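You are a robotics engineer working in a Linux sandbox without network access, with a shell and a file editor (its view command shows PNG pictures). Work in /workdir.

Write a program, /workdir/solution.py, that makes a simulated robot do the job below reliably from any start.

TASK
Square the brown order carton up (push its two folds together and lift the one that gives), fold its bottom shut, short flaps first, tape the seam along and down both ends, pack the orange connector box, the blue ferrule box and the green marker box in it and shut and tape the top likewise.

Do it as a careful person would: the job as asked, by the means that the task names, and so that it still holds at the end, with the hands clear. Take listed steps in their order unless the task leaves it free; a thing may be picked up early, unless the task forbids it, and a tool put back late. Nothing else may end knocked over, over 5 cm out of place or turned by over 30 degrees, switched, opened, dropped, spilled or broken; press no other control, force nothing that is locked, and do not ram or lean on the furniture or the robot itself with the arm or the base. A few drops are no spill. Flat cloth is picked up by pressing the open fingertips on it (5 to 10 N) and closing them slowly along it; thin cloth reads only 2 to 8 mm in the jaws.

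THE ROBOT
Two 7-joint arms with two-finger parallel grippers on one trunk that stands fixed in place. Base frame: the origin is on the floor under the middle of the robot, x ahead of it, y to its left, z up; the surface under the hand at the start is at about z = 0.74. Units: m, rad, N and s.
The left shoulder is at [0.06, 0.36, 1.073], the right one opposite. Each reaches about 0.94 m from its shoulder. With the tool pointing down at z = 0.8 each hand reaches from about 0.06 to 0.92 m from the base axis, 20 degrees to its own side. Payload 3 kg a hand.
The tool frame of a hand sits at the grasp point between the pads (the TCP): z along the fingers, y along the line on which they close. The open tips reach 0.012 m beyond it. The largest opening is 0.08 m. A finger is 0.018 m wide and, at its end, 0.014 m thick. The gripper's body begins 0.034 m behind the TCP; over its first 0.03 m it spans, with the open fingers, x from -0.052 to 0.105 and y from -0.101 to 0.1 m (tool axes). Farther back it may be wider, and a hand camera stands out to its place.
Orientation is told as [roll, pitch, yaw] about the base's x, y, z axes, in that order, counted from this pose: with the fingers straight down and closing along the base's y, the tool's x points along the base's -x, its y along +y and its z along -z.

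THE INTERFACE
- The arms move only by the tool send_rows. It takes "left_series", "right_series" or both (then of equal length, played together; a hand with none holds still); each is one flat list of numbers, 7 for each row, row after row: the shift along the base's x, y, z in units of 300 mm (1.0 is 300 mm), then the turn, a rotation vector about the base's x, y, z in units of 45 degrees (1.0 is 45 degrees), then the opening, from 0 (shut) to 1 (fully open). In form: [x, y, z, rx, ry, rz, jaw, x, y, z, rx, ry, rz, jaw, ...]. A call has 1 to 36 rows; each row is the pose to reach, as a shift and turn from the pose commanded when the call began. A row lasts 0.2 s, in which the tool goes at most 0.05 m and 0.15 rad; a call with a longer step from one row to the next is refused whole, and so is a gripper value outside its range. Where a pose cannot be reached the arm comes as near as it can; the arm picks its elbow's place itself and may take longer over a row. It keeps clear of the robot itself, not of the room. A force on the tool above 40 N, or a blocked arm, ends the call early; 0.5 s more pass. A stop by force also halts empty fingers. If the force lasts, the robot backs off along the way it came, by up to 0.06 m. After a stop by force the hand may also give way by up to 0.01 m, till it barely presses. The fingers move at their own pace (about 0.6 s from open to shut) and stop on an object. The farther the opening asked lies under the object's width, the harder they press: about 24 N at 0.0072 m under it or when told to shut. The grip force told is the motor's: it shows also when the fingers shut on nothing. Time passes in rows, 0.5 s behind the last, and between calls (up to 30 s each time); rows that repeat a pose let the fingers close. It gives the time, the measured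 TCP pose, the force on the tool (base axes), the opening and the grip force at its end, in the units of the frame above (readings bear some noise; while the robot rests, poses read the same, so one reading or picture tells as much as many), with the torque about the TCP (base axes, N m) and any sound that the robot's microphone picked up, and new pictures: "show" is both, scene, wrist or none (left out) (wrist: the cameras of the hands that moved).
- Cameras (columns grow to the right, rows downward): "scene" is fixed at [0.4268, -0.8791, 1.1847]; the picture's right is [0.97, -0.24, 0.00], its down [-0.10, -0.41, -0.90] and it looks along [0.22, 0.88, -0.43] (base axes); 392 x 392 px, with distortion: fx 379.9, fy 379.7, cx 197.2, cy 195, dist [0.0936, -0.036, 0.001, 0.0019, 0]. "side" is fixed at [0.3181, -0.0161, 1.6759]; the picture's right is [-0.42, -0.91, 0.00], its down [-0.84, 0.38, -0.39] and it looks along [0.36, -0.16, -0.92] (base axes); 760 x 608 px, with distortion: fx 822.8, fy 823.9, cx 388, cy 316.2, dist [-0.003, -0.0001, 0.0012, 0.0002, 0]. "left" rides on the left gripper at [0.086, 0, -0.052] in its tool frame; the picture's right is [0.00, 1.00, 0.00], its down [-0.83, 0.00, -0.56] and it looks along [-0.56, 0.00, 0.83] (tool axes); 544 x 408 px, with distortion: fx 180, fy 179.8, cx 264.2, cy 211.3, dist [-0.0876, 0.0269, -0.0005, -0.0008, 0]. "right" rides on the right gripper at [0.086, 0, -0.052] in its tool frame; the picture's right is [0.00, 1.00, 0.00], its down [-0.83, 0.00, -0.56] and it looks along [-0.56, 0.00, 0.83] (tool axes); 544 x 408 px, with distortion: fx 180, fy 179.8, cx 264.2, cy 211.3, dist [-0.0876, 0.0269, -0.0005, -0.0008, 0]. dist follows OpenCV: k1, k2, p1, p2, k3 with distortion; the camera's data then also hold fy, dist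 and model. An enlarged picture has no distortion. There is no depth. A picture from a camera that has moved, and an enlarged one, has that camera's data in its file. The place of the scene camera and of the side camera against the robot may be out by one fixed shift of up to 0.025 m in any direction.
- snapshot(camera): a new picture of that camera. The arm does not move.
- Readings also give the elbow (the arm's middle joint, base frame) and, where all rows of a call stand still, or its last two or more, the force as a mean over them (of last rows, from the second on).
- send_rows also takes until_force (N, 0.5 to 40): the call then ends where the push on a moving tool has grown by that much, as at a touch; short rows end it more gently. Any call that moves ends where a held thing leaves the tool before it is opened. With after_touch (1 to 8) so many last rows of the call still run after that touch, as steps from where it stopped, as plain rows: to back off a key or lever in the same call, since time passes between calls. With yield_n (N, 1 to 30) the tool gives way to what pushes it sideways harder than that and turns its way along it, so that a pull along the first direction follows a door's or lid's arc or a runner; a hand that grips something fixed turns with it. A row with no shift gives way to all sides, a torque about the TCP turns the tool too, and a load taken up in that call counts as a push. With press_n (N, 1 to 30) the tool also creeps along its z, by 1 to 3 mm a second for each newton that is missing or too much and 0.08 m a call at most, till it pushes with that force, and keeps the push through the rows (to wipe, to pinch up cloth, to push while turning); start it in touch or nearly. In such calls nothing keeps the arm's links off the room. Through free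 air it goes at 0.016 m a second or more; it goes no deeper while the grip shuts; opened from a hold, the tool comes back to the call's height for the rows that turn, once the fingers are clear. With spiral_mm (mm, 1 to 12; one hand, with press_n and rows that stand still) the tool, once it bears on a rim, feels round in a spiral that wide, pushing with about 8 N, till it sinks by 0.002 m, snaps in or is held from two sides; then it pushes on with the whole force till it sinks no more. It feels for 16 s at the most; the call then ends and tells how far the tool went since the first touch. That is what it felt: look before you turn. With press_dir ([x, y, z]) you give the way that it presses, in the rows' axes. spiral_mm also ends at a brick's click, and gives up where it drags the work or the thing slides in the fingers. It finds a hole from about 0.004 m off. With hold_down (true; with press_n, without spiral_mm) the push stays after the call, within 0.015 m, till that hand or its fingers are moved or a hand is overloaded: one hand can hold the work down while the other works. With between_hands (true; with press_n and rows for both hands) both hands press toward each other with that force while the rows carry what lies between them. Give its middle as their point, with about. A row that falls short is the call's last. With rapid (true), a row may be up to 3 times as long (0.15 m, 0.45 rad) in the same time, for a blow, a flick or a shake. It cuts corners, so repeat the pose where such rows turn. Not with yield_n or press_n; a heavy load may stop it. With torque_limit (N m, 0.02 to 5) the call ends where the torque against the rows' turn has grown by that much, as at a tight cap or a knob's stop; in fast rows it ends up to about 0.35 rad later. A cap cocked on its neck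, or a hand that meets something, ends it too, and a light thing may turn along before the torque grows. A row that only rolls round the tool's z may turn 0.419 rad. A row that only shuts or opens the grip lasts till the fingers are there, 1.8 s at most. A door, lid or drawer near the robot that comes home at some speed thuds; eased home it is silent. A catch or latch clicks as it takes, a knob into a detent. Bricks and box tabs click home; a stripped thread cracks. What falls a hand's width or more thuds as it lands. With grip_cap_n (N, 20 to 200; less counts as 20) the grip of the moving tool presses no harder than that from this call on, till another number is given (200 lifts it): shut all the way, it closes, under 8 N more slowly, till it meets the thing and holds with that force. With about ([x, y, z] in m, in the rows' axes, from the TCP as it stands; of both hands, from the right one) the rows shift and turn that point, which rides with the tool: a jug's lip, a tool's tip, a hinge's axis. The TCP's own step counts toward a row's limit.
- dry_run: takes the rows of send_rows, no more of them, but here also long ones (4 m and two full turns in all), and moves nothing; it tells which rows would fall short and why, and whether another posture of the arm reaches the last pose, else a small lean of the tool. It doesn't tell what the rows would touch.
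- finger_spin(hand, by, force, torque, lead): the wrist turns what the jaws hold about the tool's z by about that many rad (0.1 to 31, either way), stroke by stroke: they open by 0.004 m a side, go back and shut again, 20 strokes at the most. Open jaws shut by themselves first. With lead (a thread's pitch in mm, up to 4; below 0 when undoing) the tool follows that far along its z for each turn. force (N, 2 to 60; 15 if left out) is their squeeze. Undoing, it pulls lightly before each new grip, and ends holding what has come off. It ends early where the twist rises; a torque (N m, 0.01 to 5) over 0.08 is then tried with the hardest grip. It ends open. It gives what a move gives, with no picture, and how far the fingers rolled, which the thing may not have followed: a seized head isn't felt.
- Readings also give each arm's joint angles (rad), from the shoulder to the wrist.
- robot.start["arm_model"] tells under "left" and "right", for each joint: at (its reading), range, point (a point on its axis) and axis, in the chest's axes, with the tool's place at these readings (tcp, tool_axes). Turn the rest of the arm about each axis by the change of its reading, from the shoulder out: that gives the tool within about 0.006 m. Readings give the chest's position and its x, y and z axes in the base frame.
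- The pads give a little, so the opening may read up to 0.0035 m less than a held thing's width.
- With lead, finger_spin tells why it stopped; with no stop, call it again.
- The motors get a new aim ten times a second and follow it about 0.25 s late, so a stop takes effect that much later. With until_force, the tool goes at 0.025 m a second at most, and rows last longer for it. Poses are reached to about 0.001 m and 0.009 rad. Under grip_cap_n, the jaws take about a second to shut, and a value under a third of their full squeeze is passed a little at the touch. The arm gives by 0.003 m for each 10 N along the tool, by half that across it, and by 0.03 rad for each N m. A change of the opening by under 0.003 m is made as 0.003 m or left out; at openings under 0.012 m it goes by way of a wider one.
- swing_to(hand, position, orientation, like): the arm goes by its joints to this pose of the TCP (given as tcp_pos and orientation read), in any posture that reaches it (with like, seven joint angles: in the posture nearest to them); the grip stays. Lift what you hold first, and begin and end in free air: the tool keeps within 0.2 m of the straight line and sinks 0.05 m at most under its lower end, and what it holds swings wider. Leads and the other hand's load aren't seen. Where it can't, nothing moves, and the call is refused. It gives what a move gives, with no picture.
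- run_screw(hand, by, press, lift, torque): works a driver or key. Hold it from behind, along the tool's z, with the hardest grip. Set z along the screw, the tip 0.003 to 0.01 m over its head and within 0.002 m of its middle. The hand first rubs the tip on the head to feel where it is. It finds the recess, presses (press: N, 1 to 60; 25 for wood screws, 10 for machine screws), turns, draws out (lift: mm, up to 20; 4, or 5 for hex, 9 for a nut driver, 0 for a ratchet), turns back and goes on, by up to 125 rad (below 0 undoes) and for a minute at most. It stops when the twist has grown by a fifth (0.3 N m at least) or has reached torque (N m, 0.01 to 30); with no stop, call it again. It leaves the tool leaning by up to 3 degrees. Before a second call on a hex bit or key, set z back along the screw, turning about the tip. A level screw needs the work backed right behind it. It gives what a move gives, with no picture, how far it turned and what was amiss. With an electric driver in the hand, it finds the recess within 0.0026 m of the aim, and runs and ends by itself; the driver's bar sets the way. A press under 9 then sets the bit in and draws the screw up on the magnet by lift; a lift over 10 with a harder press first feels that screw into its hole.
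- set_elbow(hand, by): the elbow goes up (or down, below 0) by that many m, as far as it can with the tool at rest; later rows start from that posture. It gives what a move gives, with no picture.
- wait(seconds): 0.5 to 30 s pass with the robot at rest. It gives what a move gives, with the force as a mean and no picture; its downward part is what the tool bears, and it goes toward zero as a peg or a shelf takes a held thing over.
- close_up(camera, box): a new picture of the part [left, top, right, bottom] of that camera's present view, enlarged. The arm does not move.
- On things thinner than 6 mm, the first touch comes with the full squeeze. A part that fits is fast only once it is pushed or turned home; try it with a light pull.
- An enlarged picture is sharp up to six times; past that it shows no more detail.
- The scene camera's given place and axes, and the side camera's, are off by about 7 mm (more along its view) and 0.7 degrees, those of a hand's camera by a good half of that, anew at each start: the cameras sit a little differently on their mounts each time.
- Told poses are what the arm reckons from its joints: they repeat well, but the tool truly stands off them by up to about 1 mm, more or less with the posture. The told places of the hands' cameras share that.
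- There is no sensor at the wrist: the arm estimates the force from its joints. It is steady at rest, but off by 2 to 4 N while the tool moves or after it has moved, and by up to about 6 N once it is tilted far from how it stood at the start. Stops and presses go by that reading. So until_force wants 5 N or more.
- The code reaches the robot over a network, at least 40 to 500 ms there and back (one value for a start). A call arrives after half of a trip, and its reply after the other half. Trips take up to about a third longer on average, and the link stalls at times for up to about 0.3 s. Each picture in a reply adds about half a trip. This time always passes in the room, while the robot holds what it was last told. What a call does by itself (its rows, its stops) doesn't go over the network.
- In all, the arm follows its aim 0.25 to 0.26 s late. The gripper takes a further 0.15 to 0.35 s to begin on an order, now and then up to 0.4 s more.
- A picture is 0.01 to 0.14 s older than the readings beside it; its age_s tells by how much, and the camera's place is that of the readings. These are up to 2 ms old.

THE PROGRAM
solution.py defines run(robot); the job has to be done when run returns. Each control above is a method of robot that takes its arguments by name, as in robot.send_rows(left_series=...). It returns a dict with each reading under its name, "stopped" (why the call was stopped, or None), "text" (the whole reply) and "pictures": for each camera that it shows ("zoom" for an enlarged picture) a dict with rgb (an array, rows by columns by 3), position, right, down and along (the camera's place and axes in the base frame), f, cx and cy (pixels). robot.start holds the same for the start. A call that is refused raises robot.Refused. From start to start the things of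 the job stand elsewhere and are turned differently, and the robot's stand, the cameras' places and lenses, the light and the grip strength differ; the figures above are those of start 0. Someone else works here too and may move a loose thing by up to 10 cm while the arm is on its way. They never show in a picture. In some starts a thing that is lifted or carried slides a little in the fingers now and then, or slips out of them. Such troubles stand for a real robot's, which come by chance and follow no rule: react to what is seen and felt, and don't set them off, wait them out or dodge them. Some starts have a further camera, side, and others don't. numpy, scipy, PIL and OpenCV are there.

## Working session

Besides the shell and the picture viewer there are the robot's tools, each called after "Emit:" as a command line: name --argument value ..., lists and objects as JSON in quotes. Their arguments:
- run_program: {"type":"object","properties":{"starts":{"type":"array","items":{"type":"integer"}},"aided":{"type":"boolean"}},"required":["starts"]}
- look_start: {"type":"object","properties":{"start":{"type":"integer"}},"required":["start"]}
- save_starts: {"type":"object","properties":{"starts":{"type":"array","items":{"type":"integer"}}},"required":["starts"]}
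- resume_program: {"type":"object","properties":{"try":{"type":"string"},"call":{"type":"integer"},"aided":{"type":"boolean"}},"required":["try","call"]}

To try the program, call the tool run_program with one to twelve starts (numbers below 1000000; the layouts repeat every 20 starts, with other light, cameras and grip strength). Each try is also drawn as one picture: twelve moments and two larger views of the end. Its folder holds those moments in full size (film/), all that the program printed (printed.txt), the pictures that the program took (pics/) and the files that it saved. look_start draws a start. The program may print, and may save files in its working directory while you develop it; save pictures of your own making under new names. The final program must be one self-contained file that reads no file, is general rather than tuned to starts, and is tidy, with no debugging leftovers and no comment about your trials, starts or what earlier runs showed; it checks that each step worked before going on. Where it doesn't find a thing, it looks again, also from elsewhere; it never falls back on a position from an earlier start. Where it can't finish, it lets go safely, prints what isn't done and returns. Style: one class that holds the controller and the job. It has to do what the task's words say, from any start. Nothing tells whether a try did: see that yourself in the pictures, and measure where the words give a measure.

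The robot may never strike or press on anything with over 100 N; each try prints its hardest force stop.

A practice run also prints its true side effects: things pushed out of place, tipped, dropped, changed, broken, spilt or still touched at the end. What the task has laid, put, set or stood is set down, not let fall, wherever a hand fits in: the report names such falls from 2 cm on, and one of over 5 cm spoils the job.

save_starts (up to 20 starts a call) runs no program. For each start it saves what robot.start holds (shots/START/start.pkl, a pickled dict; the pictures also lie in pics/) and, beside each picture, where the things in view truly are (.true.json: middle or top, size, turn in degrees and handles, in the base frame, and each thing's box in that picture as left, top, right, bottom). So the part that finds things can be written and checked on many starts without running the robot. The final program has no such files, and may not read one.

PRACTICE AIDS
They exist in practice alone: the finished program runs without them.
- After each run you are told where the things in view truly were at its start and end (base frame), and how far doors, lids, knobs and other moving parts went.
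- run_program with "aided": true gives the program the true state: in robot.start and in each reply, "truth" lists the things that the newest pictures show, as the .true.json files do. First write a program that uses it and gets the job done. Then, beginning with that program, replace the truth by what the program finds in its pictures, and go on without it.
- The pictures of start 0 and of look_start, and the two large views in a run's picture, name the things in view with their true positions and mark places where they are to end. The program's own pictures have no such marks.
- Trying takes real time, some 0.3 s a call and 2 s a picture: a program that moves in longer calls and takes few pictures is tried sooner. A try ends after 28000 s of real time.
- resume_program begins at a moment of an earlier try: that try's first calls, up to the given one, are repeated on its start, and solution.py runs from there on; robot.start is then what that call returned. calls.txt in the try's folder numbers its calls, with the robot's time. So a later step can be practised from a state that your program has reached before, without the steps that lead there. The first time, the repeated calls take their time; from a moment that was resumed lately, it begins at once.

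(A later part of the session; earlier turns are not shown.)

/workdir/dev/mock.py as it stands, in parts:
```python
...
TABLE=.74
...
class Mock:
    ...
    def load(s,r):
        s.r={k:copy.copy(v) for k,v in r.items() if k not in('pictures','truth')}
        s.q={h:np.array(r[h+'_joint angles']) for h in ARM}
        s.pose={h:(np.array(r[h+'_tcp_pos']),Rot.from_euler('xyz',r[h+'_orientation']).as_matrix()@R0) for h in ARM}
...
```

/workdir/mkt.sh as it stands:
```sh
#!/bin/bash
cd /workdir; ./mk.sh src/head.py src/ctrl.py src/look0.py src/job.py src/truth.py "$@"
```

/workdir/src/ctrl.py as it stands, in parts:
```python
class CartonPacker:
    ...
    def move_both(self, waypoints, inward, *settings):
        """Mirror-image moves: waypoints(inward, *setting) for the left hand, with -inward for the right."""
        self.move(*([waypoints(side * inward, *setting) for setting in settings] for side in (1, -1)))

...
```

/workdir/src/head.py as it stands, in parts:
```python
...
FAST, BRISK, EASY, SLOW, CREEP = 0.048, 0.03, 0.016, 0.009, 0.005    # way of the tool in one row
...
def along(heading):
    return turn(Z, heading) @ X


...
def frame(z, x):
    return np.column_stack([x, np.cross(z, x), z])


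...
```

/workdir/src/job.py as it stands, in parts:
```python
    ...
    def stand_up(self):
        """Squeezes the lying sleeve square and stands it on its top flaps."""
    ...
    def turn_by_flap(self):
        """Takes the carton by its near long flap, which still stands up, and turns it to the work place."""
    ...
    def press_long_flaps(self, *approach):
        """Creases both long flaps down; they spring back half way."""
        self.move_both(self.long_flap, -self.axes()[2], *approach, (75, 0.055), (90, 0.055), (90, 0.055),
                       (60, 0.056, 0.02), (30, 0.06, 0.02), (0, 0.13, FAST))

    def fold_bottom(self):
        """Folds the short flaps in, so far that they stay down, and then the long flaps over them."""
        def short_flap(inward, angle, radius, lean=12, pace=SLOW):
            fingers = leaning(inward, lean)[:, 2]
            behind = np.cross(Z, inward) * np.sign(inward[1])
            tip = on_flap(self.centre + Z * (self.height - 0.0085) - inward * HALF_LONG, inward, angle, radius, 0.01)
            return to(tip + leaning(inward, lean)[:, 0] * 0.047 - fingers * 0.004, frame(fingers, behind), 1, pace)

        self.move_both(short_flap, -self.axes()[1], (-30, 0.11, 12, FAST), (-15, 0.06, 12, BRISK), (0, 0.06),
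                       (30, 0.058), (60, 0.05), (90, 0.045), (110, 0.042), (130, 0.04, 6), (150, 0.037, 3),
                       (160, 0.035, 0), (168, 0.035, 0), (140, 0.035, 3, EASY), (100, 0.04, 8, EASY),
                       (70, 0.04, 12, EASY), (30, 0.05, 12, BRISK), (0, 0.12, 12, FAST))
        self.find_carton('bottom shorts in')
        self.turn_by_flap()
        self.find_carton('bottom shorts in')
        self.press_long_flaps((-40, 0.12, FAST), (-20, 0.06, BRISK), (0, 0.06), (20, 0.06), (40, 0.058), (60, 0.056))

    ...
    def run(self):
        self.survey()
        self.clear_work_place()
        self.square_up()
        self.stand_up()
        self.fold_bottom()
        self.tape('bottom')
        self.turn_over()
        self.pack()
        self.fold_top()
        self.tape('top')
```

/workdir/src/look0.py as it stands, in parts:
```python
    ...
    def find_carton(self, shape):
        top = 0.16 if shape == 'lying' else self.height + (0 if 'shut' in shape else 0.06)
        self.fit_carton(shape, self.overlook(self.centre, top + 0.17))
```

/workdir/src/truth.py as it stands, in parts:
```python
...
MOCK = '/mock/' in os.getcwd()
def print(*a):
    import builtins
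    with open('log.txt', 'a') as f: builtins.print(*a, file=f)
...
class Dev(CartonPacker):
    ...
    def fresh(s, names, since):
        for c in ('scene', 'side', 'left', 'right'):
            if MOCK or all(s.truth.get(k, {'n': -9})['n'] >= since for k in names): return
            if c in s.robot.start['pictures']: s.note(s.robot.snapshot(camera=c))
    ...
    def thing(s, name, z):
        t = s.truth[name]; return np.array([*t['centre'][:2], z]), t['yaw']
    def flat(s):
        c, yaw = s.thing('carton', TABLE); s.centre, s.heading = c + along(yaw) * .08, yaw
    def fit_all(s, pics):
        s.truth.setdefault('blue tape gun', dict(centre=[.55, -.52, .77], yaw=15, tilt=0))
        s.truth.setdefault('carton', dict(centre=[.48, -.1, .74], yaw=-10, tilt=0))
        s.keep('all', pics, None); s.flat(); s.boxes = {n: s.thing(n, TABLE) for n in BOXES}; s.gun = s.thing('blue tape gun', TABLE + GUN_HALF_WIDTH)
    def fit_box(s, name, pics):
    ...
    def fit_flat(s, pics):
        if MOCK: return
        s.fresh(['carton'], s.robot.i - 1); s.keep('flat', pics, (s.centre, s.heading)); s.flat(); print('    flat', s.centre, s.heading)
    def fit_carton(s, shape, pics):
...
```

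```bash
cd /workdir && cat lgs vw; cut -c1-220 runs/039_start38/log.txt | tail -32; ls runs/039_start38 runs/039_start38/views
```

```text
#!/bin/bash
d=$(ls -d /workdir/runs/$(ls /workdir/runs | tail -1 | cut -d_ -f1)_start${S:-*})
for x in $d; do echo $x; awk '/======== live/{n=0;delete a} {a[n++]=$0} END{for(i=0;i<n;i++)print a[i]}' $x/log.txt | sed 's/e\[0. 0. 0.\]//g; s/w0.0[78].. g.//g; s/kw=[0-9]*//; s/rw=[0-9]*//; s/[a-z]*=-\?0 //g; s/  */ /g; s/\[ /[/g; s/ \]/]/g; s/ t[0-9]*\/[0-9]*//' | sed "${M:-s/ M\[[^]]*\]//g}" | cut -c1-${1:-200} | tail -${2:-200}; done
#!/bin/bash
# vw cols w h glob...
n=$(ls /workdir/runs | tail -1 | cut -d_ -f1); rm -f /workdir/v.png; c=$1;w=$2;h=$3; shift 3; python3 /workdir/m.py /workdir/v.png $c $w $h $(for d in /workdir/runs/${n}_start${S:-*}; do for g in "$@"; do ls $d/$g 2>/dev/null; done; done)
#28 t55 square_up<<module> |l p[0.476 0.223 0.761] e[0.6 2.1 0.5] F[ 1.  6. -2.] |r p[ 0.471 -0.029  0.917] e[ 0.6 -0.7  6.2] F[-0. -8. 14.] 
#29 t57 square_up<<module> |l p[0.478 0.358 0.931] 
#30 t63 square_up<<module> |r p[ 0.469 -0.132  0.933] 
#31 t65 overlook<find_carton |l p[0.423 0.237 1.071] |r p[ 0.422 -0.103  1.07 ] 
    lying [0.47   0.0425] -91.0 d [ -2. -25.] -0.0 z 0.814 0.812 kbf=0 ktf=0 kw=120 fbf=0 ftf=0 lbf=0 ltf=0 lw=60 rbf=0 rtf=0 rw=60
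#37 t77 stand_up<<module> |l p[0.476 0.173 0.828] e[-0.2  6.5  2.4] F[-4. 14. 10.] |r p[ 0.474 -0.084  0.827] e[ 2.3 -3.1  1.2] F[ 3. -9.  8.] 
#38 t81 stand_up<<module> |l p[0.499 0.208 0.869] F[ 0. 16.  1.] |r p[ 0.496 -0.046  0.871] F[  0. -17.  12.] 
#39 t84 stand_up<<module> |l p[0.502 0.288 0.991] e[-1.9 -7.2 -0.7] |r p[ 0.494 -0.129  0.988] e[-3.   5.8 -4. ] 
#40 t88 overlook<find_carton |l p[0.448 0.242 1.155] e[-2.2 -7.6 -0.2] |r p[ 0.446 -0.084  1.153] e[-3.5  5.7 -2.7] 
    bottom open [0.4895 0.0795] 91.3 d [-11.  -1.] 2.3 z 0.871 0.871 kbf=0 ktf=-1 kw=97 fbf=0 ftf=1 lbf=0 ltf=0 lw=83 rbf=0 rtf=0 rw=83
#43 t96 fold_bottom<<module> |l p[0.486 0.249 1.03 ] |r p[ 0.494 -0.09   1.031] 
#44 t97 overlook<find_carton |l p[0.44  0.25  1.155] |r p[ 0.441 -0.091  1.154] e[ 1.5 -0.6 -1.1] 
    bottom shorts in [0.4895 0.08  ] 90.8 d [0. 1.] -0.5 z 0.871 0.871 kbf=0 ktf=0 kw=92 fbf=0 ftf=1 lbf=98 ltf=0 lw=88 rbf=99 rtf=0 rw=88
#47 t102 turn_by_flap<fold_bottom |l p[0.408 0.079 0.983] w3.1 g42 M[0. 0. 0.] |r p[ 0.449 -0.279  1.081] 
#48 t106 turn_by_flap<fold_bottom |l p[0.483 0.2   1.044] 
#49 t111 overlook<find_carton |l p[0.451 0.285 1.15 ] |r p[ 0.449 -0.06   1.152] e[-1.2  0.5  0.2] 
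#50 t112 overlook<find_carton |l p[0.45  0.29  1.156] |r p[ 0.449 -0.05   1.156] 
    bottom shorts in [0.4995 0.1195] 11.6 d [-1. -1.] -0.4 z 0.871 0.871 kbf=0 ktf=0 kw=92 fbf=-0 ftf=0 lbf=82 ltf=0 lw=88 rbf=88 rtf=0 rw=88
#53 t118 press_long_flaps<fold_bottom |l p[0.49  0.19  0.983] e[ 1.5 17.8 10.1] F[-1.  6.  2.] |r p[0.523 0.044 0.985] e[ 12.9 -22.8  12.5] F[ 4. -6.  5.] stopped in row 27 (left hand): the force on the tool passed its l
Traceback solution.py", line 170, in move_both
    self.move(*([waypoints(side * inward, *setting) for setting in settings] for side in (1, -1)))
    ~~~~~~~~~^^^^^^^^^^^^^^^^^^^^^^^^^^^^^^^^^^^^^^^^^^^^^^^^^^^^^^^^^^^^^^^^^^^^^^^^^^^^^^^^^^^^^
  File "solution.py", line 166, in move
    self.send(series, **options)
    ~~~~~~~~~^^^^^^^^^^^^^^^^^^^
  File "solution.py", line 643, in send
    try: super().send(series, **kw)
         ~~~~~~~~~~~~^^^^^^^^^^^^^^
  File "solution.py", line 127, in send
    raise RuntimeError(stopped)
RuntimeError: stopped in row 27 (left hand): the force on the tool passed its limit at 52 N (the readings are from after the stop); the commanded pose is now the measured one

runs/039_start38:
calls.txt
film
film.png
log.txt
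pics
printed.txt
rep
solution.py
views

runs/039_start38/views:
01_all.pkl
02_green_marker_box.pkl
03_orange_connector_box.pkl
04_blue_ferrule_box.pkl
05_flat.pkl
06_flat.pkl
07_lying.pkl
08_bottom_open.pkl
09_bottom_shorts_in.pkl
10_bottom_shorts_in.pkl
```

```bash
cd /workdir && grep -h -E "^ *(d0|d1|c1|f0|f1|o168|long) " runs/0[23]*/log.txt | cut -c1-200 | tail -24; for s in 17 13 10 12 4 3; do grep -A0 "shorts in" runs/039_start$s/log.txt | cut -c1-200; done; cat runs/039_start38/calls.txt | sed -n 40,54p | cut -c1-200
```

```text
long #57 t121/315 l p[0.5004 0.1011 0.9395] e[0.4 1.2 2.7] F[-0.2  5.2  5.6] M[-0.04  0.04  0.06] w0.0796 g0 | r p[0.5006 0.0413 0.9392] e[ 0.6 -0.8  2.4] F[ 0.7 -2.7  7.3] M[-0.25  0.15  0.22] w0.079
    f0 kbf=89 ktf=1 kw=92 fbf=90 ftf=1 lbf=90 ltf=0 lw=88 rbf=90 rtf=0 rw=88 [[0.388, 0.072, 0.871], [0.612, 0.071, 0.871], [0.503, 0.153, 0.871]]
    f1 kbf=44 ktf=1 kw=92 fbf=45 ftf=1 lbf=89 ltf=0 lw=88 rbf=89 rtf=0 rw=88 [[0.388, 0.072, 0.871], [0.612, 0.071, 0.871], [0.503, 0.153, 0.871]]
o168 #43 t95/0 l p[0.4902 0.2    0.8899] e[ 0.3 -1.9  1.1] F[ 2.  -3.2  2.8] M[-0.12  0.16 -0.17] w0.0799 g0 | r p[ 0.4915 -0.0801  0.8905] e[0.4 1.8 1.7] F[0.6 4.7 4.4] M[-0.07  0.27  0.19] w0.0799 g
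    d0 kbf=0 ktf=0 kw=92 fbf=0 ftf=1 lbf=166 ltf=0 lw=88 rbf=165 rtf=0 rw=88 [[0.491, 0.172, 0.871], [0.49, -0.052, 0.871], [0.572, 0.057, 0.871]]
    d1 kbf=0 ktf=0 kw=92 fbf=0 ftf=1 lbf=98 ltf=0 lw=88 rbf=99 rtf=0 rw=88 [[0.49, 0.171, 0.871], [0.49, -0.052, 0.871], [0.572, 0.056, 0.871]]
    c1 kbf=0 ktf=0 kw=92 fbf=0 ftf=1 lbf=95 ltf=0 lw=88 rbf=95 rtf=0 rw=88 [[0.387, 0.07, 0.871], [0.61, 0.07, 0.871], [0.502, 0.152, 0.871]]
long #54 t125/0 l p[0.4994 0.1001 0.9391] e[0.9 1.2 2.3] F[-1.   3.5  3.7] M[ 0.02  0.25 -0.2 ] w0.0797 g1 | r p[0.4997 0.0398 0.9393] e[ 1.2 -1.3  2.5] F[-1.  -4.   7.2] M[ 0.02 -0.14  0.05] w0.0799 
    f0 kbf=90 ktf=1 kw=92 fbf=90 ftf=0 lbf=95 ltf=0 lw=88 rbf=95 rtf=0 rw=88 [[0.386, 0.07, 0.871], [0.61, 0.071, 0.871], [0.501, 0.152, 0.871]]
    f1 kbf=45 ktf=1 kw=92 fbf=46 ftf=0 lbf=93 ltf=0 lw=88 rbf=94 rtf=0 rw=88 [[0.386, 0.071, 0.871], [0.609, 0.07, 0.871], [0.501, 0.152, 0.871]]
o168 #43 t95/0 l p[0.4902 0.2    0.8899] e[ 0.3 -1.9  1.1] F[ 2.  -3.2  2.8] M[-0.12  0.16 -0.17] w0.0799 g0 | r p[ 0.4915 -0.0801  0.8905] e[0.4 1.8 1.7] F[0.6 4.7 4.4] M[-0.07  0.27  0.19] w0.0799 g
    d0 kbf=0 ktf=0 kw=92 fbf=0 ftf=1 lbf=166 ltf=0 lw=88 rbf=165 rtf=0 rw=88 [[0.491, 0.172, 0.871], [0.49, -0.052, 0.871], [0.572, 0.057, 0.871]]
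    d1 kbf=0 ktf=0 kw=92 fbf=0 ftf=1 lbf=98 ltf=0 lw=88 rbf=99 rtf=0 rw=88 [[0.49, 0.171, 0.871], [0.49, -0.052, 0.871], [0.572, 0.056, 0.871]]
    c1 kbf=0 ktf=0 kw=92 fbf=0 ftf=1 lbf=95 ltf=0 lw=88 rbf=95 rtf=0 rw=88 [[0.387, 0.07, 0.871], [0.61, 0.07, 0.871], [0.502, 0.152, 0.871]]
long #54 t125/0 l p[0.4994 0.1001 0.9391] e[0.9 1.2 2.3] F[-1.   3.5  3.7] M[ 0.02  0.25 -0.2 ] w0.0797 g1 | r p[0.4997 0.0398 0.9393] e[ 1.2 -1.3  2.5] F[-1.  -4.   7.2] M[ 0.02 -0.14  0.05] w0.0799 
    f0 kbf=90 ktf=1 kw=92 fbf=90 ftf=0 lbf=95 ltf=0 lw=88 rbf=95 rtf=0 rw=88 [[0.386, 0.07, 0.871], [0.61, 0.071, 0.871], [0.501, 0.152, 0.871]]
    f1 kbf=45 ktf=1 kw=92 fbf=46 ftf=0 lbf=93 ltf=0 lw=88 rbf=94 rtf=0 rw=88 [[0.386, 0.071, 0.871], [0.609, 0.07, 0.871], [0.501, 0.152, 0.871]]
o168 #46 t93/0 l p[0.4873 0.1997 0.8907] e[ 0.1 -2.7  1.9] F[ 1.8 -2.   1. ] M[-0.32  0.05  0.08] w0.0799 g0 | r p[ 0.4953 -0.0788  0.8911] e[0.5 2.6 2.3] F[1.  3.1 3.5] M[0.05 0.1  0.18] w0.0799 g0 
    d0 kbf=0 ktf=0 kw=92 fbf=0 ftf=1 lbf=166 ltf=0 lw=88 rbf=164 rtf=0 rw=88 [[0.489, 0.172, 0.871], [0.494, -0.052, 0.871], [0.573, 0.059, 0.871]]
    d1 kbf=0 ktf=0 kw=92 fbf=0 ftf=1 lbf=101 ltf=0 lw=88 rbf=102 rtf=0 rw=88 [[0.489, 0.171, 0.871], [0.494, -0.052, 0.871], [0.573, 0.058, 0.871]]
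    c1 kbf=0 ktf=0 kw=92 fbf=0 ftf=1 lbf=95 ltf=0 lw=88 rbf=96 rtf=0 rw=88 [[0.388, 0.071, 0.871], [0.612, 0.071, 0.871], [0.503, 0.153, 0.871]]
long #57 t121/0 l p[0.5004 0.1011 0.9395] e[0.4 1.2 2.7] F[-0.2  5.2  5.6] M[-0.04  0.04  0.06] w0.0796 g0 | r p[0.5006 0.0413 0.9392] e[ 0.6 -0.8  2.4] F[ 0.7 -2.7  7.3] M[-0.25  0.15  0.22] w0.0799 
    f0 kbf=89 ktf=1 kw=92 fbf=90 ftf=1 lbf=90 ltf=0 lw=88 rbf=90 rtf=0 rw=88 [[0.388, 0.072, 0.871], [0.612, 0.071, 0.871], [0.503, 0.153, 0.871]]
    f1 kbf=44 ktf=1 kw=92 fbf=45 ftf=1 lbf=89 ltf=0 lw=88 rbf=89 rtf=0 rw=88 [[0.388, 0.072, 0.871], [0.612, 0.071, 0.871], [0.503, 0.153, 0.871]]
    bottom shorts in [0.4875 0.0785] 91.8 d [0. 0.] -0.5 z 0.871 0.871 kbf=0 ktf=0 kw=92 fbf=0 ftf=1 lbf=98 ltf=0 lw=88 rbf=99 rtf=0 rw=88
--
    bottom shorts in [0.4995 0.1205] 11.6 d [-1.  1.] -0.4 z 0.871 0.871 kbf=0 ktf=0 kw=92 fbf=0 ftf=1 lbf=82 ltf=0 lw=88 rbf=87 rtf=0 rw=88
    bottom shorts in [0.488  0.0805] 92.1 d [-1.  1.] -0.5 z 0.871 0.871 kbf=0 ktf=0 kw=92 fbf=0 ftf=1 lbf=96 ltf=0 lw=88 rbf=98 rtf=0 rw=88
--
    bottom shorts in [0.501 0.12 ] 11.9 d [1. 0.] -0.1 z 0.871 0.871 kbf=0 ktf=0 kw=92 fbf=0 ftf=1 lbf=82 ltf=0 lw=88 rbf=88 rtf=0 rw=88
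    bottom shorts in [0.4895 0.0795] 92.3 d [0. 0.] -0.5 z 0.871 0.871 kbf=0 ktf=0 kw=92 fbf=0 ftf=1 lbf=97 ltf=0 lw=88 rbf=98 rtf=-0 rw=88
--
    bottom shorts in [0.5005 0.1195] 12.1 d [ 0. -1.] 0.1 z 0.871 0.871 kbf=0 ktf=0 kw=92 fbf=-0 ftf=1 lbf=83 ltf=0 lw=88 rbf=88 rtf=-0 rw=88
    bottom shorts in [0.49  0.079] 90.5 d [-1.  0.] -0.8 z 0.871 0.871 kbf=0 ktf=-0 kw=92 fbf=0 ftf=1 lbf=98 ltf=0 lw=88 rbf=99 rtf=0 rw=88
--
    bottom shorts in [0.5    0.1195] 11.6 d [ 0. -1.] -0.4 z 0.871 0.871 kbf=0 ktf=0 kw=92 fbf=0 ftf=1 lbf=82 ltf=0 lw=88 rbf=89 rtf=0 rw=88
    bottom shorts in [0.49 0.08] 91.5 d [0. 1.] -1.0 z 0.871 0.871 kbf=0 ktf=0 kw=92 fbf=0 ftf=1 lbf=97 ltf=0 lw=88 rbf=98 rtf=0 rw=88
--
    bottom shorts in [0.4985 0.121 ] 11.9 d [-2.  1.] -0.1 z 0.871 0.871 kbf=0 ktf=0 kw=92 fbf=-0 ftf=1 lbf=81 ltf=0 lw=88 rbf=87 rtf=0 rw=88
    bottom shorts in [0.4885 0.08  ] 92.3 d [-1.  1.] -0.3 z 0.871 0.871 kbf=0 ktf=0 kw=92 fbf=0 ftf=1 lbf=96 ltf=0 lw=88 rbf=97 rtf=0 rw=88
--
    bottom shorts in [0.4995 0.12  ] 11.9 d [-1.  0.] -0.1 z 0.871 0.871 kbf=0 ktf=0 kw=92 fbf=-0 ftf=1 lbf=81 ltf=0 lw=88 rbf=89 rtf=0 rw=88
40 87.5 s send_rows
41 87.6 s snapshot
42 87.8 s snapshot
43 95.6 s send_rows
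44 96.8 s send_rows
45 96.9 s snapshot
46 97.1 s snapshot
47 101.5 s send_rows
48 106.1 s send_rows
49 110.7 s send_rows
50 111.5 s send_rows
51 111.6 s snapshot
52 111.8 s snapshot
53 117.7 s send_rows
```

View /workdir/runs/039_start38/film.png

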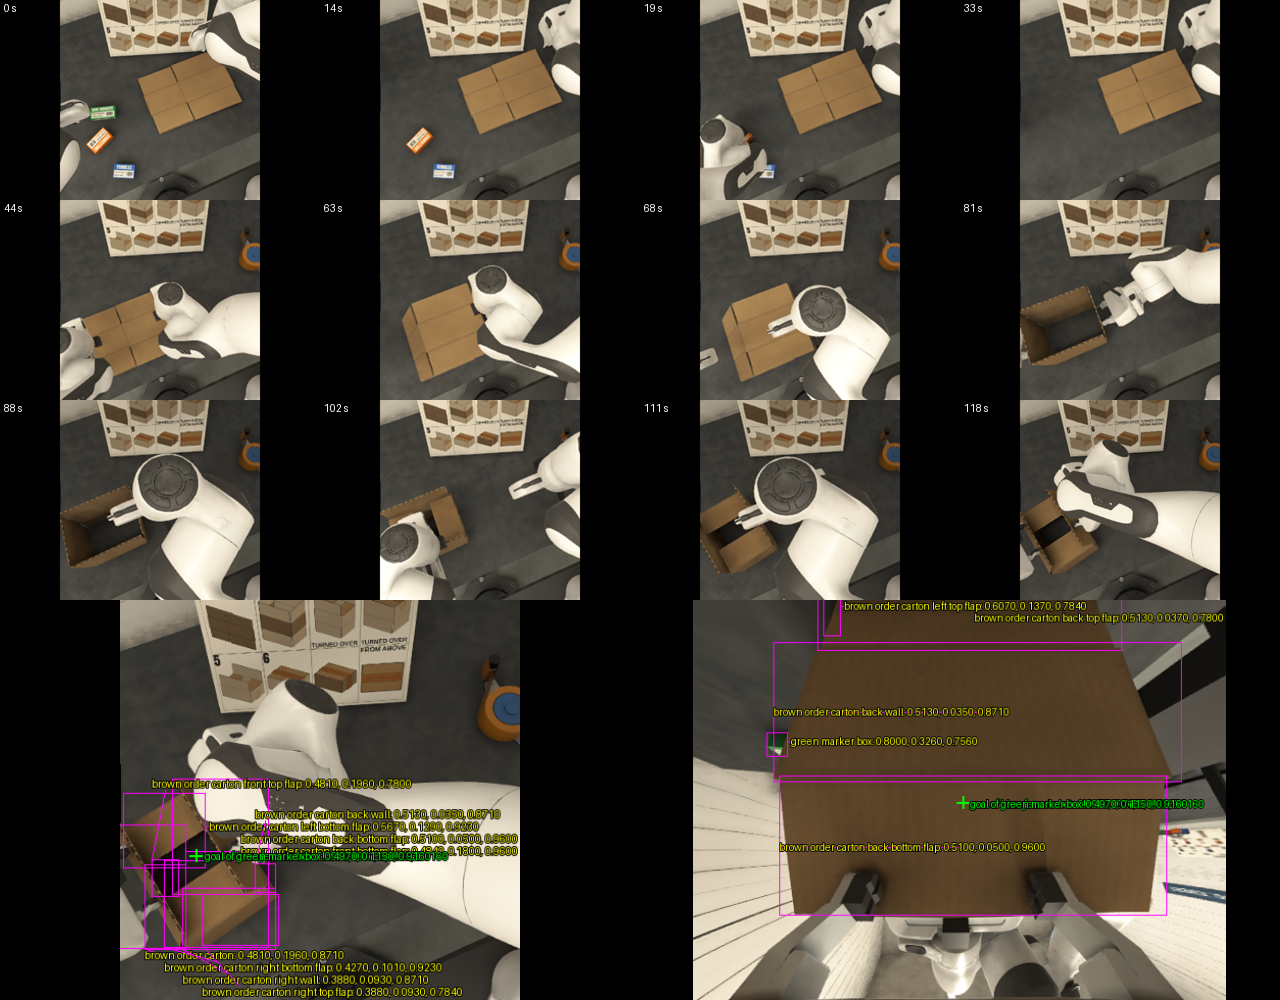

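```bash
cd /workdir && python - <<'E'
import re
s=open('src/job.py').read()
s=s.replace('''            behind = np.cross(Z, inward) * np.sign(inward[1])
''','')
s=s.replace('''- fingers * 0.004, frame(fingers, behind), 1, pace)

        self.move_both(short_flap''','''- fingers * 0.004,
                      frame(fingers, np.cross(inward, Z)), 1, pace)

        self.find_carton('bottom open')
        self.move_both(short_flap''')
s=s.replace('''        self.find_carton('bottom shorts in')
        self.turn_by_flap()
        self.find_carton('bottom shorts in')
        self.press_long_flaps((-40, 0.12, FAST),''','''        self.press_long_flaps((-15, 0.17, FAST), (-40, 0.12, FAST),''')
s=s.replace('''        self.stand_up()
        self.fold_bottom()''','''        self.stand_up()
        self.turn_by_flap()
        self.fold_bottom()''')
open('src/job.py','w').write(s)
s=open('src/truth.py').read()
s=s.replace('''        c, yaw = s.thing('carton', TABLE); s.centre, s.heading = c + along(yaw) * .08, yaw''','''        c, yaw = s.thing('carton', TABLE); s.centre, s.heading = c + along(yaw) * .08, yaw
        if not MOCK and s.truth['carton'].get('n', -9) < s.robot.i - 4 and 'carton back wall' in s.truth:
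            c, yaw = s.thing('carton back wall', TABLE); print('    by back wall', c, yaw, s.truth['carton back wall'])''')
open('src/truth.py','w').write(s)
E
./mkt.sh && python dev/mock.py 17 2>&1 | cut -c1-170 | sed -n 1,40p; python - <<'E'
import pickle
for s in (19,38):
    k,p,g,t,r=pickle.load(open('/workdir/runs/039_start%d/views/01_all.pkl'%s,'rb'))
    for n,v in t.items():
        if 'carton' in n: print(s,n,{a:b for a,b in v.items() if a not in('name','box')})
E
tail -5 runs/039_start19/log.txt | cut -c1-200
```

```text
mock 17: calls 227, t 609 swings 21 
park_box left elbow 0.161 L17 #10 row 13 [ 0.2 1.1 -0.3 1.3 0.3 0.9 -1.7]
pick_box left margin 0.014 L17 #15 row 8 [ 0.9 -0.3 -0.6 3. -0.5 0.4 0.1] [0.33 0.22 0.87]
park_box left margin 0.016 L17 #18 row 1 [ 1.2 -0. -0.8 3. -0.1 0.1 -0.1] [0.33 0.22 0.82]
find_flat_carton right margin 0.103 L17 #19 row 9 [ 0.3 -0.5 -0.4 2.9 -0.3 0.7 -1.4] [ 0.38 -0.37 0.94]
lay_flat_carton right margin 0.027 L17 #23 row 2 [ 0.4 -0.2 -0.4 3. -0.2 0.3 -1.3] [ 0.37 -0.35 0.84]
square_up left table 0.004 L17 #29 row 24 cam
fold_bottom arms 0.018 L17 #50 row 34 fore wrist
fold_bottom spheres 0.023 L17 #50 row 34 fore l7
lay_strip spheres 0.018 L17 #216 row 5 wr- body
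lay_strip right margin 0.115 L17 #69 row 21 [ 0.4 -0.3 -1. 2.9 -0.6 0.5 -0. ] [ 0.35 -0.51 0.87]
shift arms 0.025 L17 #77 row 12 fore wrist
turn_over right leaf 0.025 L17 #119 row 6 17 body
spread_top arms 0.020 L17 #125 row 10 fore wrist
pick_box left elbow 0.140 L17 #135 row 6 [ 0.5 1.1 -0.6 1.2 0.3 0.9 -1.5]
pack left elbow 0.156 L17 #136 row 0 [ 0.5 1.1 -0.6 1.3 0.3 0.9 -1.6]
fold_top spheres 0.026 L17 #160 row 23 l7 wr+
shift spheres 0.018 L17 #168 row 1 wr- wr+
19 carton inside {'top': [0.409, -0.012, 0.823], 'size': [0.208, 0.148], 'yaw': -10.0, 'n': 6}
19 carton back bottom flap {'centre': [0.559, -0.085, 0.751], 'handles': [[0.589, -0.123, 0.751]], 'moves': 'turns', 'axis': [0.99, -0.17, 0.0], 'pivot': [0.566, -0.045, 0.751], 'now': 0.0, 'shut_open': [90.0, 0.0], 'n': 6}
19 carton right bottom flap {'centre': [0.589, -0.086, 0.745], 'handles': [[0.559, -0.113, 0.744]], 'moves': 'turns', 'axis': [-0.98, 0.17, -0.03], 'pivot': [0.596, -0.046, 0.745], 'now': -0.0, 'shut_open': [90.0, 0.0], 'n': 6}
19 carton left top flap {'centre': [0.402, 0.124, 0.748], 'handles': [[0.407, 0.155, 0.748]], 'moves': 'turns', 'axis': [-0.98, 0.17, -0.03], 'pivot': [0.395, 0.083, 0.748], 'now': 0.0, 'shut_open': [90.0, 0.0], 'n': 6}
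19 carton back wall {'centre': [0.574, 0.005, 0.751], 'moves': 'turns', 'axis': [-0.17, -0.99, 0.0], 'pivot': [0.683, -0.013, 0.749], 'now': 178.0, 'shut_open': [90.0, 0.0], 'n': 6}
19 carton front top flap {'centre': [0.432, 0.122, 0.742], 'handles': [[0.438, 0.154, 0.742]], 'moves': 'turns', 'axis': [0.99, -0.17, 0.0], 'pivot': [0.425, 0.082, 0.742], 'now': 0.0, 'shut_open': [90.0, 0.0], 'n': 6}
19 carton front bottom flap {'centre': [0.401, -0.058, 0.742], 'handles': [[0.361, -0.083, 0.742]], 'moves': 'turns', 'axis': [-0.99, 0.17, 0.0], 'pivot': [0.408, -0.018, 0.742], 'now': 0.0, 'shut_open': [90.0, 0.0], 'n': 6}
19 carton left bottom flap {'centre': [0.372, -0.049, 0.748], 'handles': [[0.392, -0.085, 0.749]], 'moves': 'turns', 'axis': [0.98, -0.17, 0.03], 'pivot': [0.379, -0.009, 0.748], 'now': 0.0, 'shut_open': [90.0, 0.0], 'n': 6}
19 carton right wall {'centre': [0.604, 0.0, 0.745], 'moves': 'turns', 'axis': [-0.17, -0.99, 0.0], 'pivot': [0.525, 0.014, 0.743], 'now': 2.0, 'shut_open': [90.0, 0.0], 'n': 6}
19 carton left wall {'centre': [0.387, 0.037, 0.748], 'moves': 'turns', 'axis': [-0.17, -0.99, 0.0], 'pivot': [0.466, 0.024, 0.749], 'now': 2.0, 'shut_open': [90.0, 0.0], 'n': 6}
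19 carton back top flap {'centre': [0.59, 0.095, 0.751], 'handles': [[0.595, 0.127, 0.751]], 'moves': 'turns', 'axis': [-0.99, 0.17, 0.0], 'pivot': [0.583, 0.055, 0.751], 'now': 0.0, 'shut_open': [90.0, 0.0], 'n': 6}
19 carton right top flap {'centre': [0.619, 0.086, 0.745], 'handles': [[0.624, 0.118, 0.745]], 'moves': 'turns', 'axis': [0.98, -0.17, 0.03], 'pivot': [0.612, 0.046, 0.745], 'now': -0.0, 'shut_open': [90.0, 0.0], 'n': 6}
19 carton {'centre': [0.48, -0.1, 0.74], 'yaw': -10, 'tilt': 0}
38 carton {'centre': [0.549, -0.192, 0.742], 'size': [0.22, 0.101, 0.004], 'yaw': -91.0, 'tilt': 0, 'foot_top_z': [0.74, 0.743], 'n': 6}
38 carton inside {'top': [0.504, -0.191, 0.823], 'size': [0.208, 0.148], 'yaw': -91.0, 'n': 6}
38 carton back wall {'centre': [0.546, -0.352, 0.751], 'moves': 'turns', 'axis': [-1.0, 0.02, 0.0], 'pivot': [0.543, -0.462, 0.749], 'now': 178.0, 'shut_open': [90.0, 0.0], 'n': 6}
38 carton back top flap {'centre': [0.637, -0.354, 0.751], 'handles': [[0.669, -0.354, 0.751]], 'moves': 'turns', 'axis': [0.02, 1.0, 0.0], 'pivot': [0.596, -0.353, 0.751], 'now': 0.0, 'shut_open': [90.0, 0.0], 'n': 6}
38 carton back bottom flap {'centre': [0.454, -0.35, 0.751], 'handles': [[0.421, -0.385, 0.751]], 'moves': 'turns', 'axis': [-0.02, -1.0, 0.0], 'pivot': [0.495, -0.351, 0.751], 'now': 0.0, 'shut_open': [90.0, 0.0], 'n': 6}
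38 carton front top flap {'centre': [0.64, -0.194, 0.742], 'handles': [[0.673, -0.195, 0.742]], 'moves': 'turns', 'axis': [-0.02, -1.0, 0.0], 'pivot': [0.6, -0.193, 0.742], 'now': 0.0, 'shut_open': [90.0, 0.0], 'n': 6}
38 carton left wall {'centre': [0.55, -0.162, 0.748], 'moves': 'turns', 'axis': [-1.0, 0.02, 0.0], 'pivot': [0.548, -0.242, 0.749], 'now': 2.0, 'shut_open': [90.0, 0.0], 'n': 6}
38 carton left top flap {'centre': [0.637, -0.164, 0.748], 'handles': [[0.669, -0.164, 0.748]], 'moves': 'turns', 'axis': [0.02, 1.0, -0.03], 'pivot': [0.596, -0.163, 0.748], 'now': 0.0, 'shut_open': [90.0, 0.0], 'n': 6}
38 carton front bottom flap {'centre': [0.458, -0.19, 0.742], 'handles': [[0.426, -0.154, 0.742]], 'moves': 'turns', 'axis': [0.02, 1.0, 0.0], 'pivot': [0.498, -0.191, 0.742], 'now': 0.0, 'shut_open': [90.0, 0.0], 'n': 6}
38 carton left bottom flap {'centre': [0.462, -0.16, 0.748], 'handles': [[0.429, -0.185, 0.749]], 'moves': 'turns', 'axis': [-0.02, -1.0, 0.03], 'pivot': [0.503, -0.161, 0.748], 'now': 0.0, 'shut_open': [90.0, 0.0], 'n': 6}
38 carton leaflet {'centre': [0.851, -0.245, 0.873], 'size': [0.42, 0.193, 0.265], 'yaw': -109.0, 'tilt': 0, 'foot_top_z': [0.74, 1.005], 'n': 6}
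  File "solution.py", line 657, in <genexpr>
    if MOCK or all(s.truth.get(k, {'n': -9})['n'] >= since for k in names): return
                   ~~~~~~~~~~~~~~~~~~~~~~~~~^^^^^
KeyError: 'n'
```

```bash
cd /workdir && python - <<'E'
s=open('src/truth.py').read()
a=s.index('    def flat(s):'); b=s.index('    def fit_all')
s=s[:a]+'''    def flat(s):
        t = s.truth['carton back wall']; p = np.array([*t['centre'][:2], TABLE]); a = t['axis']; yaw = np.degrees(np.arctan2(a[0], -a[1]))
        s.centre, s.heading = p - along(yaw) * .08, yaw
'''+s[b:]
s=s.replace("        s.truth.setdefault('carton', dict(centre=[.48, -.1, .74], yaw=-10, tilt=0))\n","        s.truth.setdefault('carton back wall', dict(centre=[.574, .005, .74], axis=[-.17, -.99, 0], n=0))\n")
s=s.replace("yaw=15, tilt=0))","yaw=15, tilt=0, n=0))")
s=s.replace("s.fresh(['carton'], s.robot.i - 1)","s.fresh(['carton back wall'], s.robot.i - 1)")
open('src/truth.py','w').write(s)
E
./mkt.sh && python dev/mock.py 17 19 2>&1 | cut -c1-170 | grep -E "^mock|Err|fold_b"; cat dev/replay.py | head -60
```

```text
mock 17: calls 227, t 609 swings 21 
mock 19: calls 235, t 623 swings 25 
fold_bottom arms 0.018 L19 #55 row 34 fore wrist
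fold_bottom spheres 0.023 L19 #55 row 34 fore l7

import os as _os, pickle as _pk, time as _tm
class _Rec:
    """Development only: records every reply; with RESUME it feeds the recorded ones back first."""
    def __init__(s,robot):
        s.rb=robot; s.Refused=robot.Refused; s.i=0; s.upto=0
        _os.makedirs('rep',exist_ok=True)
        if RESUME:
            s.src='/workdir/runs/'+RESUME[0]+'/rep/'; s.upto=RESUME[1]
            s.start=s.old(0)
        else:
            s.start=robot.start; s.put(0,('start',robot.start))
    def old(s,i):
        f=_os.path.realpath(s.src+'%d.pkl'%i); _os.symlink(f,'rep/%d.pkl'%i)
        s.name,r=_pk.load(open(f,'rb'))
        if isinstance(r,dict) and 'left_tcp_pos' in r: s.rd=r
        return r
    def put(s,i,r): _pk.dump(r,open('rep/%d.pkl'%i,'wb'))
    def __getattr__(s,name):
        def call(**kw):
            s.i+=1
            if s.i<=s.upto:
                r=s.old(s.i)
                if s.name!=name: raise RuntimeError('replay out of step at %d: %s vs %s'%(s.i,s.name,name))
                if s.i==s.upto:
                    print('======== live from here',s.i)
                    if hasattr(type(s.rb),'load'): s.rb.load(s.rd); s.rb.n=s.i
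            else:
                try: r=getattr(s.rb,name)(**kw)
                except s.Refused as e: r=('refused',str(e))
                s.put(s.i,(name,r))
            if isinstance(r,tuple): raise s.Refused(r[1])
            return r
        return call
_run=run
def run(robot):
    try: _run(_Rec(robot))
    except Exception:
        import traceback; print('Traceback',traceback.format_exc()[-700:])
```

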